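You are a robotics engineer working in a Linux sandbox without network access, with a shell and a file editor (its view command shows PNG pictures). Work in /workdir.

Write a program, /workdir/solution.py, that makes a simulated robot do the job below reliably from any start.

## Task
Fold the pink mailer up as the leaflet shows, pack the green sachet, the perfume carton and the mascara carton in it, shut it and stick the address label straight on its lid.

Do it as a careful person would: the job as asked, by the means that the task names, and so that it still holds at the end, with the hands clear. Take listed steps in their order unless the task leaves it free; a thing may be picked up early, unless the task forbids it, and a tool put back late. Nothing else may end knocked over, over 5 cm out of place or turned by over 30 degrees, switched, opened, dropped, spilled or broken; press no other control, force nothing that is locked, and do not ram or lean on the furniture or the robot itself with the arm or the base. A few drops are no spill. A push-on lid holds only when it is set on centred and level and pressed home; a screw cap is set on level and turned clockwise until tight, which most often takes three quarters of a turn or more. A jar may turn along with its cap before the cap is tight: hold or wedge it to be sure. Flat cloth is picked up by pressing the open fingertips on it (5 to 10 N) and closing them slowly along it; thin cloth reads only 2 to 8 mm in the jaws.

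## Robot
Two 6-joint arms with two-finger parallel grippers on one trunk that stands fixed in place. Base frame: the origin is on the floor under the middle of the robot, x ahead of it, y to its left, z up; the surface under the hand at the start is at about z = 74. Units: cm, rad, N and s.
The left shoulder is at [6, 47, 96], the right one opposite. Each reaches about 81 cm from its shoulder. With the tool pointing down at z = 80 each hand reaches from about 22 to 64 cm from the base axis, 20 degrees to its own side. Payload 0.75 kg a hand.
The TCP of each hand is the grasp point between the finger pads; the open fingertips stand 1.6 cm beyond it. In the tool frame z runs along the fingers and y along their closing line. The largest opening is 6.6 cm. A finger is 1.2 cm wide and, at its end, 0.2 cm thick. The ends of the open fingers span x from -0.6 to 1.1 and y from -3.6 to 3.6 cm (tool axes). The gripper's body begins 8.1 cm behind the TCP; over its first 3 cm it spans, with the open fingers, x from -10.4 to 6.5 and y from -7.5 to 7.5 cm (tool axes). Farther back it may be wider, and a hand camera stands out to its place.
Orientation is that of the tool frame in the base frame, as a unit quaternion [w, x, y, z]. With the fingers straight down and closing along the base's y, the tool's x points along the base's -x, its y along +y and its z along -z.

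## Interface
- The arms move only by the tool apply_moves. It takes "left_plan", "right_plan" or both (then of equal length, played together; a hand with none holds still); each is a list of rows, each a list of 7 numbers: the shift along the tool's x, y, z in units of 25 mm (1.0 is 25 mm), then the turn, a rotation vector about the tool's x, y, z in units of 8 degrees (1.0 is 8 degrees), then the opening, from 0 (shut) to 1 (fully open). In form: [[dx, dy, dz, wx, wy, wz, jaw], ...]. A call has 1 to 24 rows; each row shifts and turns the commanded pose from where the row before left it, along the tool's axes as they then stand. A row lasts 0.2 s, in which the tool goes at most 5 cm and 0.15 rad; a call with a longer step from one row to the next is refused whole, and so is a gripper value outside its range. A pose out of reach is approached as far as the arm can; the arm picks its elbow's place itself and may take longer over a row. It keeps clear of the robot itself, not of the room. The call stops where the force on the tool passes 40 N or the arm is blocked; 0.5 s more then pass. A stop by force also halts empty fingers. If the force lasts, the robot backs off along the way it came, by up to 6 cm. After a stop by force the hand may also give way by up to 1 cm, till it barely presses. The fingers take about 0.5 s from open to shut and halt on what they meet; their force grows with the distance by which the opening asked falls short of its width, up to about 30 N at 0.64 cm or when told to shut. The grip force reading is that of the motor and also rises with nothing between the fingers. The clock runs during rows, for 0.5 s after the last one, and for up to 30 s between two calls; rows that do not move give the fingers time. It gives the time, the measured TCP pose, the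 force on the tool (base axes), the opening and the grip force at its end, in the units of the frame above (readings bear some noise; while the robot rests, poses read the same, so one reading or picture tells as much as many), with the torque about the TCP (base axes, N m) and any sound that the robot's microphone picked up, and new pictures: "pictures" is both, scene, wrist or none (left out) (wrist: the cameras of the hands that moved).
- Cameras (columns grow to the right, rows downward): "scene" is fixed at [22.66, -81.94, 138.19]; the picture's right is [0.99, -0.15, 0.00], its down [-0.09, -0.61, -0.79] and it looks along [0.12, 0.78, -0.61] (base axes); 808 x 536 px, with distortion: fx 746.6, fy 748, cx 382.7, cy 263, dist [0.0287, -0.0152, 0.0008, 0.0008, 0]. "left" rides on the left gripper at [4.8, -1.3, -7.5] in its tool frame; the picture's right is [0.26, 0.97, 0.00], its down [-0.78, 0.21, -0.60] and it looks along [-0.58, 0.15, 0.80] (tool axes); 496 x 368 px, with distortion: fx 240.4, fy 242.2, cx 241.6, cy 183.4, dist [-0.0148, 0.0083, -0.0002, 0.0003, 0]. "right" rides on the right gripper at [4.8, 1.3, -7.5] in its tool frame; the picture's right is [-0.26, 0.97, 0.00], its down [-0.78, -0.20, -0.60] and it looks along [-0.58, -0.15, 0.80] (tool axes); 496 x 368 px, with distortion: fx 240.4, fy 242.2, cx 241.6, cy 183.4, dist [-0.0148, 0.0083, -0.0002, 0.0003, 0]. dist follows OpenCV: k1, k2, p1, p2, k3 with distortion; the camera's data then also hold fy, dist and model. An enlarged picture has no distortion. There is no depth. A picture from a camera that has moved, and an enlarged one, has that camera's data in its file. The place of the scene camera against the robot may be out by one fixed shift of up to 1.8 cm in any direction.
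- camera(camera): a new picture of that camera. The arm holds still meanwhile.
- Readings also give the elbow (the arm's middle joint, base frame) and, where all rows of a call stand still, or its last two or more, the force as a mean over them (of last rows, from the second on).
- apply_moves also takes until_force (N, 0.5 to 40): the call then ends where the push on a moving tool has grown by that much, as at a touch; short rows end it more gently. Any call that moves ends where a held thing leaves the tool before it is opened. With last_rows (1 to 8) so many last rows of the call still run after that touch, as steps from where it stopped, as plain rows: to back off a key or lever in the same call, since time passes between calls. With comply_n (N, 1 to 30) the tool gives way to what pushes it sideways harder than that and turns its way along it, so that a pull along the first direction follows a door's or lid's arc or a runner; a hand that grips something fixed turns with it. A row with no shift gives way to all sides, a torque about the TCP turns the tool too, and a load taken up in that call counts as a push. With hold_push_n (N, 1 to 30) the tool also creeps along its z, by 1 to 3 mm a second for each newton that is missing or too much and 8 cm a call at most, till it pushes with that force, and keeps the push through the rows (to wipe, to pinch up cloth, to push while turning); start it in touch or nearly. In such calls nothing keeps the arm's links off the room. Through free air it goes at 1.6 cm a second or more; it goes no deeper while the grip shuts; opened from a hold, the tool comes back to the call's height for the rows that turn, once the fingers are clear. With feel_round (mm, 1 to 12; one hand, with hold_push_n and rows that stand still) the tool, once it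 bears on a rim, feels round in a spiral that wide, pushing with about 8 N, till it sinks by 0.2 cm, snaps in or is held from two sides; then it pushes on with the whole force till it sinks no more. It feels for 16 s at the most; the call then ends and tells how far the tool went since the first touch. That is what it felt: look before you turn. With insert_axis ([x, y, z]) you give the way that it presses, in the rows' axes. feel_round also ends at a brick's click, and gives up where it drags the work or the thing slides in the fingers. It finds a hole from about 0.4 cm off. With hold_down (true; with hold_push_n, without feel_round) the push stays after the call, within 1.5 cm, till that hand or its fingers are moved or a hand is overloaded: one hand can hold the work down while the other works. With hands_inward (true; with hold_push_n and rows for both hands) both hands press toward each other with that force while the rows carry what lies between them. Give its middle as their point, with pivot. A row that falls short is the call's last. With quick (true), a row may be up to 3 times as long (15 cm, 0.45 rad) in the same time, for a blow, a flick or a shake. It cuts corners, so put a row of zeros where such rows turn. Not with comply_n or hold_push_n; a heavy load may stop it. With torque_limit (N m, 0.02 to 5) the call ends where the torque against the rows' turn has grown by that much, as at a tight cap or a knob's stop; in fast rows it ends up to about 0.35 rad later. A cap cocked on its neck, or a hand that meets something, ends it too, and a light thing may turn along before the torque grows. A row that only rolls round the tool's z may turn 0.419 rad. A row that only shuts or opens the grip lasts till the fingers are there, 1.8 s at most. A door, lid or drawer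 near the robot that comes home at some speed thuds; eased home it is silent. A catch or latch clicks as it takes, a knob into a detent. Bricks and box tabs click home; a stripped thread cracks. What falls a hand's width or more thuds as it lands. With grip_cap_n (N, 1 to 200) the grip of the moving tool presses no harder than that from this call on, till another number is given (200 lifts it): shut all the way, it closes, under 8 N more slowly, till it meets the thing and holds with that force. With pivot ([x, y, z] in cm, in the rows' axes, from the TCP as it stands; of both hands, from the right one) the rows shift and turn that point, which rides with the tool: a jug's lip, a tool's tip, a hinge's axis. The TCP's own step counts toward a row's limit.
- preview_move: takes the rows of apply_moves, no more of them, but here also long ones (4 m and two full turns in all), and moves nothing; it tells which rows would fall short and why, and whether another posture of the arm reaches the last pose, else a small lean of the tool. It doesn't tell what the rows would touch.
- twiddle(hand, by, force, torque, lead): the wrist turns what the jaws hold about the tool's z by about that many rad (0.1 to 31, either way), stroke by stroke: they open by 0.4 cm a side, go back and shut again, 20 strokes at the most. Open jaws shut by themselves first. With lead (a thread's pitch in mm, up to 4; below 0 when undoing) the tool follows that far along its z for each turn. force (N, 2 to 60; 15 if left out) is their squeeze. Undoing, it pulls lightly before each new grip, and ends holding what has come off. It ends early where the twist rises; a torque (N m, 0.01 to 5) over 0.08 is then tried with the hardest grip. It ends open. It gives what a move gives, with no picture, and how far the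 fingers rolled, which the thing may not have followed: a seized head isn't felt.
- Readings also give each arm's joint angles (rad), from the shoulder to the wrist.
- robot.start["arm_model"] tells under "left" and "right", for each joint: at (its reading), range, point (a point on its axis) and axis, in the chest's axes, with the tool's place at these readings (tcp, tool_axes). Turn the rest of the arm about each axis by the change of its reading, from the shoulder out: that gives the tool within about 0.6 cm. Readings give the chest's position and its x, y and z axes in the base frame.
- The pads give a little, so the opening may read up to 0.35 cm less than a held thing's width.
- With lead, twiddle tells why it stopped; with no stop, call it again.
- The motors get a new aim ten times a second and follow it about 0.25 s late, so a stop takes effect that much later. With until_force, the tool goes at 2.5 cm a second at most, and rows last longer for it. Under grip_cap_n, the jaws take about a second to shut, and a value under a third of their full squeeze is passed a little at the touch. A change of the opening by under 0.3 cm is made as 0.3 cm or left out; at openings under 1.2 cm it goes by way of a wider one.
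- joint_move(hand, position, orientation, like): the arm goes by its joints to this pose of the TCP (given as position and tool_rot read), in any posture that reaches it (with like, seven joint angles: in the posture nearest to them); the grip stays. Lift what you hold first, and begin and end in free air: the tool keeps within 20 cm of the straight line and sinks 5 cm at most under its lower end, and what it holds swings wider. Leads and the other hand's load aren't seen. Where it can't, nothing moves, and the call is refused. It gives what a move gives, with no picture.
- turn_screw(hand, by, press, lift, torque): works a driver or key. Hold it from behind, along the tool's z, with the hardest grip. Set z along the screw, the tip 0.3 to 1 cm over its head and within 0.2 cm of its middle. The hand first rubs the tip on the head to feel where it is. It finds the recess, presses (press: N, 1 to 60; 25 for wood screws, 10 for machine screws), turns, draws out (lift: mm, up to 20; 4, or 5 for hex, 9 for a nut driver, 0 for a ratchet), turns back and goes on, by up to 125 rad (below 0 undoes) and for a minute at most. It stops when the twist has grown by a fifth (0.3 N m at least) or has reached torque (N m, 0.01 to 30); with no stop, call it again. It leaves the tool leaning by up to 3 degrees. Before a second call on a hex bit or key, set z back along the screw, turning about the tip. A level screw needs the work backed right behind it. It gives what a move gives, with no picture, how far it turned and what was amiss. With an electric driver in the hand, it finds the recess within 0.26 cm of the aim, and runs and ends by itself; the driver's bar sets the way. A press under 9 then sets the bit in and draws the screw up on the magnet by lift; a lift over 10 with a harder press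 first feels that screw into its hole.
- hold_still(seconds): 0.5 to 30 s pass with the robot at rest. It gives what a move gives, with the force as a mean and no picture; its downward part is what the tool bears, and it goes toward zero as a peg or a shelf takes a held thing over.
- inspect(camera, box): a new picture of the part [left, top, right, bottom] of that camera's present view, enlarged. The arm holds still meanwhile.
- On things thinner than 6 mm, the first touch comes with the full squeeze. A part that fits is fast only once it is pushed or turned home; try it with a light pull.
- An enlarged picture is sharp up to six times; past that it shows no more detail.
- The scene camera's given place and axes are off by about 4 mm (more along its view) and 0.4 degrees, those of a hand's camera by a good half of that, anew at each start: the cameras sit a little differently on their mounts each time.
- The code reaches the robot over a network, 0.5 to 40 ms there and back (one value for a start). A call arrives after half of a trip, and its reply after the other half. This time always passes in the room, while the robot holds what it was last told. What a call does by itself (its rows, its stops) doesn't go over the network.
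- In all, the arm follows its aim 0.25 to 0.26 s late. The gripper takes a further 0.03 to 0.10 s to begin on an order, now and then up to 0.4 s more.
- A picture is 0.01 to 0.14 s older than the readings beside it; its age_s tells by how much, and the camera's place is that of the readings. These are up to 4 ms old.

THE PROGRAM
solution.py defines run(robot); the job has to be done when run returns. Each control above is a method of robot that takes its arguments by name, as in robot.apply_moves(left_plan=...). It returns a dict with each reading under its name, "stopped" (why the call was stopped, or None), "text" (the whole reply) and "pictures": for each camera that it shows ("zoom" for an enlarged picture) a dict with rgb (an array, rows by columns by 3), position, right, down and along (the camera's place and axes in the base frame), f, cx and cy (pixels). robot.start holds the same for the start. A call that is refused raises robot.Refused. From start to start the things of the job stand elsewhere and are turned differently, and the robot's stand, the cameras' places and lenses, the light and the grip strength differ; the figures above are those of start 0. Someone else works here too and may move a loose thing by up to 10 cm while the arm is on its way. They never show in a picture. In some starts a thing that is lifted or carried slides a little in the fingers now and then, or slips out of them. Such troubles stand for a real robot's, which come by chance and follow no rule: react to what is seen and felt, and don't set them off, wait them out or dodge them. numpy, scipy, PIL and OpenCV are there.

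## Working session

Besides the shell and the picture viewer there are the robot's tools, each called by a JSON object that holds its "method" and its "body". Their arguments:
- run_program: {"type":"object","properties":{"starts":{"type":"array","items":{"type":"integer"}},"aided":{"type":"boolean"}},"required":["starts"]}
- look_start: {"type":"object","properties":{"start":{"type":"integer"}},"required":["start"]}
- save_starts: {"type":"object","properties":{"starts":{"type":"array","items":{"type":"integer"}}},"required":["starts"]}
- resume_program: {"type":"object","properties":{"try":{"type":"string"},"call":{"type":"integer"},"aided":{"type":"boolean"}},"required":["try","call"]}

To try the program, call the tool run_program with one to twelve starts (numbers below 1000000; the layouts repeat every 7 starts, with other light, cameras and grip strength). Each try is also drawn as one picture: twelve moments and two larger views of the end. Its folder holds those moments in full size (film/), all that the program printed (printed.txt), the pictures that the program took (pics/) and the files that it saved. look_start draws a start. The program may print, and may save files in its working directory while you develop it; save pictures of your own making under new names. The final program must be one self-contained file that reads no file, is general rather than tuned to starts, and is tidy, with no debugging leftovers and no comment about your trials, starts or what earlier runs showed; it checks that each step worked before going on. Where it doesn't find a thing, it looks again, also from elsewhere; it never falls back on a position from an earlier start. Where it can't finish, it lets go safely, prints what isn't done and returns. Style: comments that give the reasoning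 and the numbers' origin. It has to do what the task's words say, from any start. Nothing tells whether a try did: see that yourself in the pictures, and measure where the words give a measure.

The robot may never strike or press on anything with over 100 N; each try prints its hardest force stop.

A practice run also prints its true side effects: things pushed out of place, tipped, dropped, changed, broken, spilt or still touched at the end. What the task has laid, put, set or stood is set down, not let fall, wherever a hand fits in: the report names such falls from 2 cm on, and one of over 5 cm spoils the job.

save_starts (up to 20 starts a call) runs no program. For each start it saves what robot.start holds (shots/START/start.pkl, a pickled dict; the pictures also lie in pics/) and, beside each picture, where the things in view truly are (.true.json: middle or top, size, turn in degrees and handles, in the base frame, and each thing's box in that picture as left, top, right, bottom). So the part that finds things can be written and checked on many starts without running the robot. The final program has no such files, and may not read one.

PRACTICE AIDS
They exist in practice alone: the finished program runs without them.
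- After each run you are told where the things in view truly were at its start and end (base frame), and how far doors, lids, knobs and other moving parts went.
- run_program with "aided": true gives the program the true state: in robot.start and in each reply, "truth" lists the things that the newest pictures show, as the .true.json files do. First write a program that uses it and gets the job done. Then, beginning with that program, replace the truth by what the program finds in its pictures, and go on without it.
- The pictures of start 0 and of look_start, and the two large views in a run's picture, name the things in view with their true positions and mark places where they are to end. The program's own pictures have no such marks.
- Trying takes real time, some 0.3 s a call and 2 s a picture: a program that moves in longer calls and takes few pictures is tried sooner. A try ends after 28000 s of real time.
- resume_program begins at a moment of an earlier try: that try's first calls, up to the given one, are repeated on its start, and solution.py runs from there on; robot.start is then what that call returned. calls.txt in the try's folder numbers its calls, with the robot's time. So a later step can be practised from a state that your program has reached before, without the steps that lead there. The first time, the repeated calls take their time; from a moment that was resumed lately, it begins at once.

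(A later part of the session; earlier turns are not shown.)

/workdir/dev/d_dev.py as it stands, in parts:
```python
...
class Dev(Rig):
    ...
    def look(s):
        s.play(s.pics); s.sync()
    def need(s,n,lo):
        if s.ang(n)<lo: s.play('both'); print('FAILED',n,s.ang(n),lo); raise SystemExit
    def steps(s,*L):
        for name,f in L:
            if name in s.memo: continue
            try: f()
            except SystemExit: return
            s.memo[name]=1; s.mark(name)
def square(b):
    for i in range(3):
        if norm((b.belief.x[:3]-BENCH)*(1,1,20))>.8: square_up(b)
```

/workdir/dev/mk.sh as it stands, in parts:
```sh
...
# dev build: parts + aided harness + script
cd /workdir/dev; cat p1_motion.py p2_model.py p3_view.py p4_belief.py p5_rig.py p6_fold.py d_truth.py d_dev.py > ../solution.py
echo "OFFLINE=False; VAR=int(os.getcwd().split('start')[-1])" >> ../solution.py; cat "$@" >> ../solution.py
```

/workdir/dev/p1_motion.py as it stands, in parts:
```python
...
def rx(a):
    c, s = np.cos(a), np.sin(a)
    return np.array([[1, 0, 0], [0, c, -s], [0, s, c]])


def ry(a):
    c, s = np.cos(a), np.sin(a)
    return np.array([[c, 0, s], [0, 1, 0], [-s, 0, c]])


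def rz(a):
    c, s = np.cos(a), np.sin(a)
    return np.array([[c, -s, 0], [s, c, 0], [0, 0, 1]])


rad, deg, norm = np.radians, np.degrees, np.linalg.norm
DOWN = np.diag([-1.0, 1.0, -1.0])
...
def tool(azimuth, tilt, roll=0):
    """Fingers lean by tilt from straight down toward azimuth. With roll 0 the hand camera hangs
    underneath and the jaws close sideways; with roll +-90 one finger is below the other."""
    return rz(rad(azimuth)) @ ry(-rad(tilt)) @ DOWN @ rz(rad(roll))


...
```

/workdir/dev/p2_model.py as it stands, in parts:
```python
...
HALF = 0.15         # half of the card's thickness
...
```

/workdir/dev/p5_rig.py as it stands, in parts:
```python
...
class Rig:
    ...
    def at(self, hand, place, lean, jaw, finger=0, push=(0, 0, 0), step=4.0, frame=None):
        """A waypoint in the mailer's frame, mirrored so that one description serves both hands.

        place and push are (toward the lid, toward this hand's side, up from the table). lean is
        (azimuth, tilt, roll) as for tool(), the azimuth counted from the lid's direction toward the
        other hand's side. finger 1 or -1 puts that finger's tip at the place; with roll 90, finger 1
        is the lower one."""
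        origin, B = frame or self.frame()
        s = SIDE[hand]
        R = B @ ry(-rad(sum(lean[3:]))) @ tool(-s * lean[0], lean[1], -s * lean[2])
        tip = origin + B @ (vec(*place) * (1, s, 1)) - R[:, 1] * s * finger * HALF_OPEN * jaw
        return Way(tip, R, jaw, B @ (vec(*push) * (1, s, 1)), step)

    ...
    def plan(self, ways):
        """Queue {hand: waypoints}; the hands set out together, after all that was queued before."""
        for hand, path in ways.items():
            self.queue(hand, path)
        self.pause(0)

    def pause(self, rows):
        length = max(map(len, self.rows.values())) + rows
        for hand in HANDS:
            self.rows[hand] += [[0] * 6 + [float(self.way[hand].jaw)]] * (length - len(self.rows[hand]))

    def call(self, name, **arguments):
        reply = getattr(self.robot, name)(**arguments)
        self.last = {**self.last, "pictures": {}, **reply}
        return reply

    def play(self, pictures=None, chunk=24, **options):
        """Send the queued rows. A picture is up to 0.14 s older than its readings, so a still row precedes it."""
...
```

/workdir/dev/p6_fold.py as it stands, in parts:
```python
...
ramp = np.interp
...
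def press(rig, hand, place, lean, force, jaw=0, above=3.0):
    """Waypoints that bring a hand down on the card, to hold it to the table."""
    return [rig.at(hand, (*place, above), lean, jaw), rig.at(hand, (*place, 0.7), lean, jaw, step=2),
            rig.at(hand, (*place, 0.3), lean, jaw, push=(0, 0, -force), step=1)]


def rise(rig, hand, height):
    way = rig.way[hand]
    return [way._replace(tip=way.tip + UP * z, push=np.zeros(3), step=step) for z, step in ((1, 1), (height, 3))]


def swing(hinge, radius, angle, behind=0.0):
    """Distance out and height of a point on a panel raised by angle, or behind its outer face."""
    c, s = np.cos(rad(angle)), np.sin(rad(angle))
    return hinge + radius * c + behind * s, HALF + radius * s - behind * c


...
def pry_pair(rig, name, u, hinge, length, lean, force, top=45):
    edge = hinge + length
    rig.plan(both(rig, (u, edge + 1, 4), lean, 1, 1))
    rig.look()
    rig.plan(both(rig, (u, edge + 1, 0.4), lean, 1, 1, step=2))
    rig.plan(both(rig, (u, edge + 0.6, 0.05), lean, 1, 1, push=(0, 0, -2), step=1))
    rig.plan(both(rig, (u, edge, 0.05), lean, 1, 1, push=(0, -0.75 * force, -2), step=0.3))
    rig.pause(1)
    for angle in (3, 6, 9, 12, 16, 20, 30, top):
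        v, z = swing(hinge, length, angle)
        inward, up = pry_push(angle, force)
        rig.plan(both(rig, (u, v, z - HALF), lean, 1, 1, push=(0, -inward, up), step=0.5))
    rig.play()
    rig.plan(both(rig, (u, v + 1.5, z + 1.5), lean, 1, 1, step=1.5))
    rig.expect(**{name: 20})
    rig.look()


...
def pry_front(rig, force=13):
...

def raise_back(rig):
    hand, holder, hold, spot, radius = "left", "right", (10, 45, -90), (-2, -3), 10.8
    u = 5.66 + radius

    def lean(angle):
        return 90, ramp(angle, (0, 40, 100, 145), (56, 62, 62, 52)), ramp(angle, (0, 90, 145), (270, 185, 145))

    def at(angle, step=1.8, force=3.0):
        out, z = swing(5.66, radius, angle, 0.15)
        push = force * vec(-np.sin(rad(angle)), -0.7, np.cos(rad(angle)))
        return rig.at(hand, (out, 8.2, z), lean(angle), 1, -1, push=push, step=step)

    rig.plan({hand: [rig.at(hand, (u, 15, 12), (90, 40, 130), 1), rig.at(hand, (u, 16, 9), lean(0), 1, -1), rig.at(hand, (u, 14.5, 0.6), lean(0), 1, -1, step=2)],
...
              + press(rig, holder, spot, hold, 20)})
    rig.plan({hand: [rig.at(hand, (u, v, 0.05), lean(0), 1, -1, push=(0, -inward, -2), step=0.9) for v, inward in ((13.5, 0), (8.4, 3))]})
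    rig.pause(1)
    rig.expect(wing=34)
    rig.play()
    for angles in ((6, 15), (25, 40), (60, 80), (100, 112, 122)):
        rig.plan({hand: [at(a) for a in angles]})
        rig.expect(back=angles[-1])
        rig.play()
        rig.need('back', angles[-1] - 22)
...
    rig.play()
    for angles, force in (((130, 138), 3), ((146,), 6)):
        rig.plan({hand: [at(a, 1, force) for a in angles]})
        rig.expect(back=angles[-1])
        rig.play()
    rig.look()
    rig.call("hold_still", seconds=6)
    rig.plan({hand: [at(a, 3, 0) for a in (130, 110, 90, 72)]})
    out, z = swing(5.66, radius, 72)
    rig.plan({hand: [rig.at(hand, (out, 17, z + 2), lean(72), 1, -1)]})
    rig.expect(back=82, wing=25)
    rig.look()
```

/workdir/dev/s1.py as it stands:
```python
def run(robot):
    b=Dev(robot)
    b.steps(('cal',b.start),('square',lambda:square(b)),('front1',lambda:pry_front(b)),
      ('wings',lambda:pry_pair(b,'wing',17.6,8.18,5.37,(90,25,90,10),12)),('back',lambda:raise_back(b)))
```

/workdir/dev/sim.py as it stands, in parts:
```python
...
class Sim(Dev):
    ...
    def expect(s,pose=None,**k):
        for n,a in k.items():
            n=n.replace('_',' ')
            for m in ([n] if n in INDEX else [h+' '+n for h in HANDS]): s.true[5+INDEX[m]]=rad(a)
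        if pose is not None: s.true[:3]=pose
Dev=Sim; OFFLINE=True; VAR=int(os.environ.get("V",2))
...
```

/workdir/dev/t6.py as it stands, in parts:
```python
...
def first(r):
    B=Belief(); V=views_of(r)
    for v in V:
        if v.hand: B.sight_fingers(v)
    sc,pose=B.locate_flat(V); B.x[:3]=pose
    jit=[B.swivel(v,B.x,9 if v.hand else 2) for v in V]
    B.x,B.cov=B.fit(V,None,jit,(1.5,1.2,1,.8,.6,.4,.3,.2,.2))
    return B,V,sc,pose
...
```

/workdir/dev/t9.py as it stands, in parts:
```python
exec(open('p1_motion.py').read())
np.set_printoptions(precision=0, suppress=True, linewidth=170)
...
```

```bash
cd /workdir/dev
python - <<'E'
s=open('p5_rig.py').read()
s=s.replace("R = B @ ry(-rad(sum(lean[3:]))) @ tool(-s * lean[0], lean[1], -s * lean[2])","mirror = np.diag([1, s, 1])\n        R = B @ mirror @ (tool(*lean) if isinstance(lean, tuple) else lean) @ mirror")
open('p5_rig.py','w').write(s)
s=open('p1_motion.py').read()
s=s.replace("return rz(rad(azimuth)) @ ry(-rad(tilt)) @ DOWN @ rz(rad(roll))","return rz(-rad(azimuth)) @ ry(-rad(tilt)) @ DOWN @ rz(-rad(roll))")
open('p1_motion.py','w').write(s)
s=open('p6_fold.py').read()
s=s.replace("(u, edge + 0.6, 0.05), lean, 1, 1, push=(0, 0, -2)","(u, edge + 0.6, 0.05), lean, 1, 1, push=(0, 0, -4)").replace("-0.75 * force, -2)","-0.75 * force, -3)")
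s=s[:s.index('def raise_back')]+'''def raise_back(rig):
    hand, holder, hold, spot, radius = "left", "right", (10, 45, -90), (-2, -3), 10.8
    u = 5.66 + radius

    def lean(angle):
        bend, skew = ramp(angle, (0, 40, 95, 146), (34, 26, 0, -20)), ramp(angle, (0, 40, 95), (-3, 10, 26))
        return ry(-rad(angle)) @ rx(rad(bend)) @ rz(-rad(skew)) @ tool(90, 90, 270)

    def at(angle, jaw=1, push=None, step=1.8):
        out, z = swing(5.66, radius, angle, HALF)
        if push is None:
            push = (-3 * np.sin(rad(angle)), -2, 3 * np.cos(rad(angle)))
        return rig.at(hand, (out, 8.2, z), lean(angle), jaw, -1, push=push, step=step)

    rig.plan({hand: [rig.at(hand, (u, 15, 12), (90, 40, 130), 1), rig.at(hand, (u, 16, 9), lean(0), 1, -1),
                     rig.at(hand, (u, 14.5, 0.6), lean(0), 1, -1, step=2)],
              holder: rise(rig, holder, 4) + [rig.at(holder, (0, 3, 8), (10, 25, -90), 0)] + press(rig, holder, spot, hold, 20)})
    rig.plan({hand: [rig.at(hand, (u, v, 0.05), lean(0), 1, -1, push=(0, -inward, -2), step=0.9) for v, inward in ((13.5, 0), (8.4, 3))]})
    rig.pause(1)
    for angles in ((6, 15, 25, 40), (60, 80, 100, 115)):
        rig.plan({hand: [at(a) for a in angles]})
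        rig.expect(back=angles[-1])
        rig.play()
        rig.need("back", angles[-1] - 22)
    rig.plan({hand: [at(115, jaw) for jaw in (0.75, 0.5, 0.25, 0)]})
    rig.pause(2)
    rig.plan({hand: [at(115, 0, (-2, 0, -10))]})
    rig.play()
    rig.plan({holder: [rise(rig, holder, 1)[0], rig.at(holder, (-4.5, -1, 2.5), (10, 42, -90), 0), rig.at(holder, (-4.5, 20, 5), (10, 38, -90), 0)]})
    rig.play()
    for angles, force in (((125, 138), 10), ((147,), 13)):
        rig.plan({hand: [at(a, 0, (-2, 0, -force), 1) for a in angles]})
        rig.expect(back=angles[-1])
        rig.play()
    rig.look()
    rig.call("hold_still", seconds=6)
    rig.plan({hand: [at(a, 0, (0, 0, -force)) for a, force in ((130, 10), (110, 8), (95, 5), (84, 0))]})
    rig.expect(back=84, wing=0)
    rig.play()
    out, z = swing(5.66, radius, 84)
    rig.plan({hand: [rig.at(hand, (out, 8.2, z), lean(84), 0.6)]})
    rig.pause(2)
    rig.plan({hand: [rig.at(hand, (out, 16, z + 3.5), lean(84), 0.6)]})
    rig.look()
'''
open('p6_fold.py','w').write(s)
E
sed -i 's/(90,25,90,10)/ry(-rad(10))@tool(90,25,90)/' s1.py; python sim.py s1.py 37,-1.5,5
cat > s2.py <<'E'
def run(robot):
    b=Dev(robot); P=b.play; b.play=lambda *a,**k:P(*a,chunk=2 if b.n>5 else 24,**k); b.pics=None
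    b.steps(('cal',b.start),('square',lambda:square(b)),('front1',lambda:pry_front(b)))
E
```

```text
start:24 rows 16 
== cal t 4
square_up:44 rows 24 
== square t 9
pry_front:77 rows 20 
pry_front:87 rows 20 
pry_front:90 rows 4 
== front1 t 19
pry_pair:54 rows 12 
pry_pair:63 rows 17 
pry_pair:66 rows 2 
== wings t 27
raise_back:115 rows 47 [l fin-table 0.7@32] [l fin-Lw -0.4@46]
raise_back:115 rows 12 
raise_back:120 rows 8 [l fin-Lw -0.3@7]
raise_back:122 rows 10 [l fin-Lw -0.3@9]
raise_back:126 rows 5 [l fin-Lw -0.1@4]
raise_back:126 rows 2 [l fin-Lw 0.0@1]
raise_back:127 rows 0 
raise_back:131 rows 11 [l fin-Lw -0.3@10]
raise_back:136 rows 6 [l brkt-feeder 0.1@4]
== back t 52
```

```bash
cd /workdir; ls dev runs
```

```text
dev:
Bf.pkl
_s.py
base0.py
cal.pkl
d_dev.py
d_truth.py
e1.py
e2.py
e3.py
e4.py
e5.py
e6.py
exp0.py
exp1.py
kin.py
lib.py
m.png
m1.png
m2.png
mk.sh
mont.py
p1_motion.py
p2_model.py
p3_view.py
p4_belief.py
p5_rig.py
p6_fold.py
r_cal.py
rect.png
s1.py
s2.py
sim.py
t1.py
t2.py
t3.py
t4.py
t5.py
t6.py
t7.py
t8.py
t9.py
v0.py

runs:
002_start3
003_start0
004_start3
005_start3
006_start2
007_start4
008_start2
009_start2
010_start2
011_start2
012_start2
013_start2
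014_start2
015_start2
016_start2
016_start6
017_start2
017_start9
018_start2
019_start2
020_start16
020_start2
020_start9
021_start16
021_start2
021_start23
021_start9
022_start2
022_start9
023_start16
023_start2
023_start23
023_start9
024_start16
024_start2
024_start23
024_start9
025_start0
025_start5
026_start0
026_start5
027_start1
027_start2
```

```bash
cd /workdir/dev; cat p1_motion.py p2_model.py
```

```text
from collections import namedtuple
from itertools import product

import numpy as np
import cv2
from scipy.spatial.transform import Rotation

HANDS = ("left", "right")
TIP = np.array([0.33, 0, 1.65])     # midway between the fingertips, in the tool frame
HALF_OPEN = 3.3     # half of the largest opening


def rotv(v):
    return cv2.Rodrigues(np.asarray(v, float))[0]


def logr(R):
    return Rotation.from_matrix(R).as_rotvec()


def rx(a):
    c, s = np.cos(a), np.sin(a)
    return np.array([[1, 0, 0], [0, c, -s], [0, s, c]])


def ry(a):
    c, s = np.cos(a), np.sin(a)
    return np.array([[c, 0, s], [0, 1, 0], [-s, 0, c]])


def rz(a):
    c, s = np.cos(a), np.sin(a)
    return np.array([[c, -s, 0], [s, c, 0], [0, 0, 1]])


rad, deg, norm = np.radians, np.degrees, np.linalg.norm
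DOWN = np.diag([-1.0, 1.0, -1.0])


def vec(*a):
    return np.array(a, float)


def tool(azimuth, tilt, roll=0):
    """Fingers lean by tilt from straight down toward azimuth. With roll 0 the hand camera hangs
    underneath and the jaws close sideways; with roll +-90 one finger is below the other."""
    return rz(-rad(azimuth)) @ ry(-rad(tilt)) @ DOWN @ rz(-rad(roll))


SHOULDER = {"left": vec(6, 47, 96), "right": vec(6, -47, 96)}
SIDE = {"left": 1, "right": -1}
UPPER, FORE, HAND = vec(5.96, 0, 30), 30.0, 19.97
WRIST_RANGE = 3.03
STIFFNESS = vec(80, 260, 185, 37, 75, 37)
LAG = vec(4, 11.5, 9.5, 3, 3, 5) * 1e-3
SAG = vec(0, 5.5, -1.5, 0, 0, 0) * 1e-3


def chain(hand, q):
    """TCP, tool axes, and each joint's point and axis, for angles counted the same way on both arms."""
    R = rz(q[0]); p = SHOULDER[hand]
    points, axes = [p, p], [R[:, 2], R[:, 1]]
    R = R @ ry(q[1]); p = p + R @ UPPER
    points.append(p); axes.append(R[:, 1])
    R = R @ ry(q[2]); p = p + FORE * R[:, 2]
    points += [p, p, p]; axes.append(R[:, 2])
    R = R @ rz(q[3]); axes.append(R[:, 1])
    R = R @ ry(q[4]); axes.append(R[:, 2])
    R = R @ rz(q[5])
    return p + HAND * R[:, 2], R, np.array(points), np.array(axes)


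def joints(hand, p, R, near=None):
    """Elbow-up inverse of chain(); None where the wrist is out of reach."""
    w = p - HAND * R[:, 2] - SHOULDER[hand]
    upper, crank = norm(UPPER), np.arctan2(UPPER[0], UPPER[2])
    c = (w @ w - upper ** 2 - FORE ** 2) / (2 * upper * FORE)
    if abs(c) > 0.995:
        return None
    bend, yaw = np.arccos(c), np.arctan2(w[1], w[0])
    lift = np.arctan2(np.hypot(w[0], w[1]), w[2]) - np.arctan2(FORE * np.sin(bend), upper + FORE * np.cos(bend)) - crank
    M = (rz(yaw) @ ry(lift + bend + crank)).T @ R
    a, b, c = np.arctan2(M[1, 2], M[0, 2]), np.arccos(np.clip(M[2, 2], -1, 1)), np.arctan2(M[2, 1], -M[2, 0])
    q = vec(yaw, lift, bend + crank, a, b, c)
    if near is not None:
        other = q + vec(0, 0, 0, np.pi, -2 * b, np.pi)
        both = [near + (x - near + np.pi) % (2 * np.pi) - np.pi for x in (q, other)]
        q = min(both, key=lambda x: norm(x - near))
    return q


def read_joints(reply, hand):
    a, s = reply[hand + "_joint angles"], -SIDE[hand]
    return vec(s * a[0], a[1], a[3], s * a[4], a[5], s * a[6])


def read_pose(reply, hand):
    w, x, y, z = reply[hand + "_tool_rot"]
    return vec(*reply[hand + "_position"]), Rotation.from_quat([x, y, z, w]).as_matrix()


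TABLE = 74.0
HALF = 0.15         # half of the card's thickness


def blank():
    """The die-cut as {name: (parent, hinge place, direction away from the hinge, outline)}.

    Flat coordinates in cm: u runs toward the lid, v to the left, from the middle of the floor.
    Every outline starts and ends on its own hinge."""
    def both(half):
        return half + [(u, -v) for u, v in half[::-1]]

    def along(half):
        return half + [(-u, v) for u, v in half[::-1]]

    panels = {
        "floor": (None, 0, (0, 0), [(-5.66, 9.31), (5.66, 9.31), (5.66, -9.31), (-5.66, -9.31)]),
        "front": ("floor", 5.66, (-1, 0), both([(-5.66, 8.98), (-11.9, 8.98)])),
        "back": ("floor", 5.66, (1, 0), both([(5.66, 8.98), (11.97, 8.98)])),
        "lid": ("back", 11.97, (1, 0), both([(11.97, 8.18), (22.8, 8.18)])),
        "flap": ("lid", 22.8, (1, 0), both([(22.8, 7.7), (26.3, 7.7), (27.3, 7.43), (28.03, 6.7), (28.3, 5.7)])),
    }
    ear = [(5.9, 8.98), (5.9, 13.75), (6.35, 14.22), (10.05, 14.22), (11.45, 11.7), (11.65, 8.98)]
    wing = [(12.1, 8.18), (12.25, 8.9), (12.6, 9.8), (13.25, 10.8), (14.2, 11.8), (15.6, 12.85), (16.75, 13.55),
            (20.15, 13.55), (22.05, 8.18)]
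    for hand, s in SIDE.items():
        for name, parent, hinge, outline in (
                ("outer", "floor", 9.31, along([(5.7, 9.31), (5.7, 15.64)])),
                ("top", hand + " outer", 15.64, along([(5.3, 15.64), (5.3, 16.33)])),
                ("inner", hand + " top", 16.33, along([(5.3, 16.33), (5.0, 22.33)])),
                ("front ear", "front", 8.98, [(-u, v) for u, v in ear]),
                ("back ear", "back", 8.98, ear),
                ("wing", "lid", 8.18, wing)):
            panels[hand + " " + name] = (parent, hinge, (0, s), [(u, s * v) for u, v in outline])
    return panels


PANELS = blank()
NAMES = list(PANELS)
INDEX = {name: i for i, name in enumerate(NAMES)}
PARENT = [INDEX.get(PANELS[n][0]) for n in NAMES]
OUTLINE = [np.c_[PANELS[n][3], np.zeros(len(PANELS[n][3]))] for n in NAMES]
AWAY = np.array([(*PANELS[n][2], 0) for n in NAMES], float)
HINGE = AWAY * np.array([PANELS[n][1] for n in NAMES])[:, None]
UP = vec(0, 0, 1)
AXIS = np.cross(AWAY, UP)
CARRIES = np.eye(len(NAMES), dtype=bool)        # CARRIES[a, b]: turning hinge a moves panel b
for _i in range(1, len(NAMES)):
    CARRIES[:, _i] |= CARRIES[:, PARENT[_i]]


def inward_sides(outline):
    """Unit normals and offsets of an outline's sides: a point p is inside where normals @ p > offsets."""
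    d = np.roll(outline, -1, 0) - outline
    n = np.cross(UP, d) / norm(d, axis=1)[:, None]
    n *= np.sign(n[0] @ (outline.mean(0) - outline[0]))
    return n, (n * outline).sum(1)


SIDES = [inward_sides(o) for o in OUTLINE]


def rim_samples(spacing=0.45):
    """Points along all rims: panel, place, outward normal and the hinge they lie on (0 for a cut edge)."""
    rows = []
    for i, outline in enumerate(OUTLINE):
        for a, b, n in zip(outline, np.roll(outline, -1, 0), SIDES[i][0]):
            count = max(1, int(norm(b - a) / spacing))
            for t in (np.arange(count) + 0.5) / count:
                p = a + (b - a) * t
                crease = [j for j in range(1, len(NAMES)) if (j == i or PARENT[j] == i)
                          and abs((p - HINGE[j]) @ AWAY[j]) < 1e-6
                          and abs(p - (OUTLINE[j][0] + OUTLINE[j][-1]) / 2).max() < norm(OUTLINE[j][0] - OUTLINE[j][-1]) / 2]
                notch = NAMES[i] == "front" and p[0] < -11 and abs(p[1]) < 1.3
                tab = NAMES[i].endswith("inner") and abs(p[1]) > 22.2 and 1.6 < abs(p[0]) < 4.3
                if not notch and not tab:
                    rows.append((i, p, -n, crease[0] if crease else 0))
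    for s in (1, -1):
        for e in (1, -1):
            for u in (2.2, 2.7, 3.2, 3.7):      # the four slots in the floor
                rows += [(0, vec(e * u, s * 8.4, 0), vec(0, s, 0), 0), (0, vec(e * u, s * 8.95, 0), vec(0, -s, 0), 0)]
            rows += [(0, vec(e * 1.8, s * 8.67, 0), vec(e, 0, 0), 0), (0, vec(e * 4.15, s * 8.67, 0), vec(-e, 0, 0), 0)]
    for a in (-0.9, -0.3, 0.3, 0.9):            # the thumb notch in the front wall
        d = vec(np.cos(a), np.sin(a), 0)
        rows.append((INDEX["front"], vec(-11.9, 0, 0) + 1.1 * d, -d, 0))
    return [np.array(column) for column in zip(*rows)]


RIM_PANEL, RIM_POINT, RIM_OUT, RIM_CREASE = rim_samples()


def placed(state):
    """Each panel's rotation and shift from flat coordinates into the base frame.

    state holds the floor's x, y, yaw, lift, two tilts, and then the sixteen fold angles (rad)."""
    R, t = np.empty((len(NAMES), 3, 3)), np.empty((len(NAMES), 3))
    R[0] = rotv((state[4], state[5], 0)) @ rz(state[2])
    t[0] = state[0], state[1], TABLE + HALF + state[3]
    for i in range(1, len(NAMES)):
        p = PARENT[i]
        R[i] = R[p] @ rotv(AXIS[i] * state[5 + i])
        t[i] = t[p] + (R[p] - R[i]) @ HINGE[i]
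    return R, t


def hidden(R, t, eye, points, own):
    """Which points another panel hides from the eye."""
    blocked = np.zeros(len(points), bool)
    for i, (n, offset) in enumerate(SIDES):
        e, p = (eye - t[i]) @ R[i], (points - t[i]) @ R[i]
        side = np.sign(e[2])
        behind = np.nonzero((p[:, 2] * side < HALF - 0.04) & (own != i))[0]
        p = p[behind]
        hit = p + (e - p) * ((side * HALF - p[:, 2]) / (e[2] - p[:, 2] + 1e-9))[:, None]
        blocked[behind[(hit @ n.T > offset + 0.01).all(1)]] = True
    return blocked
```

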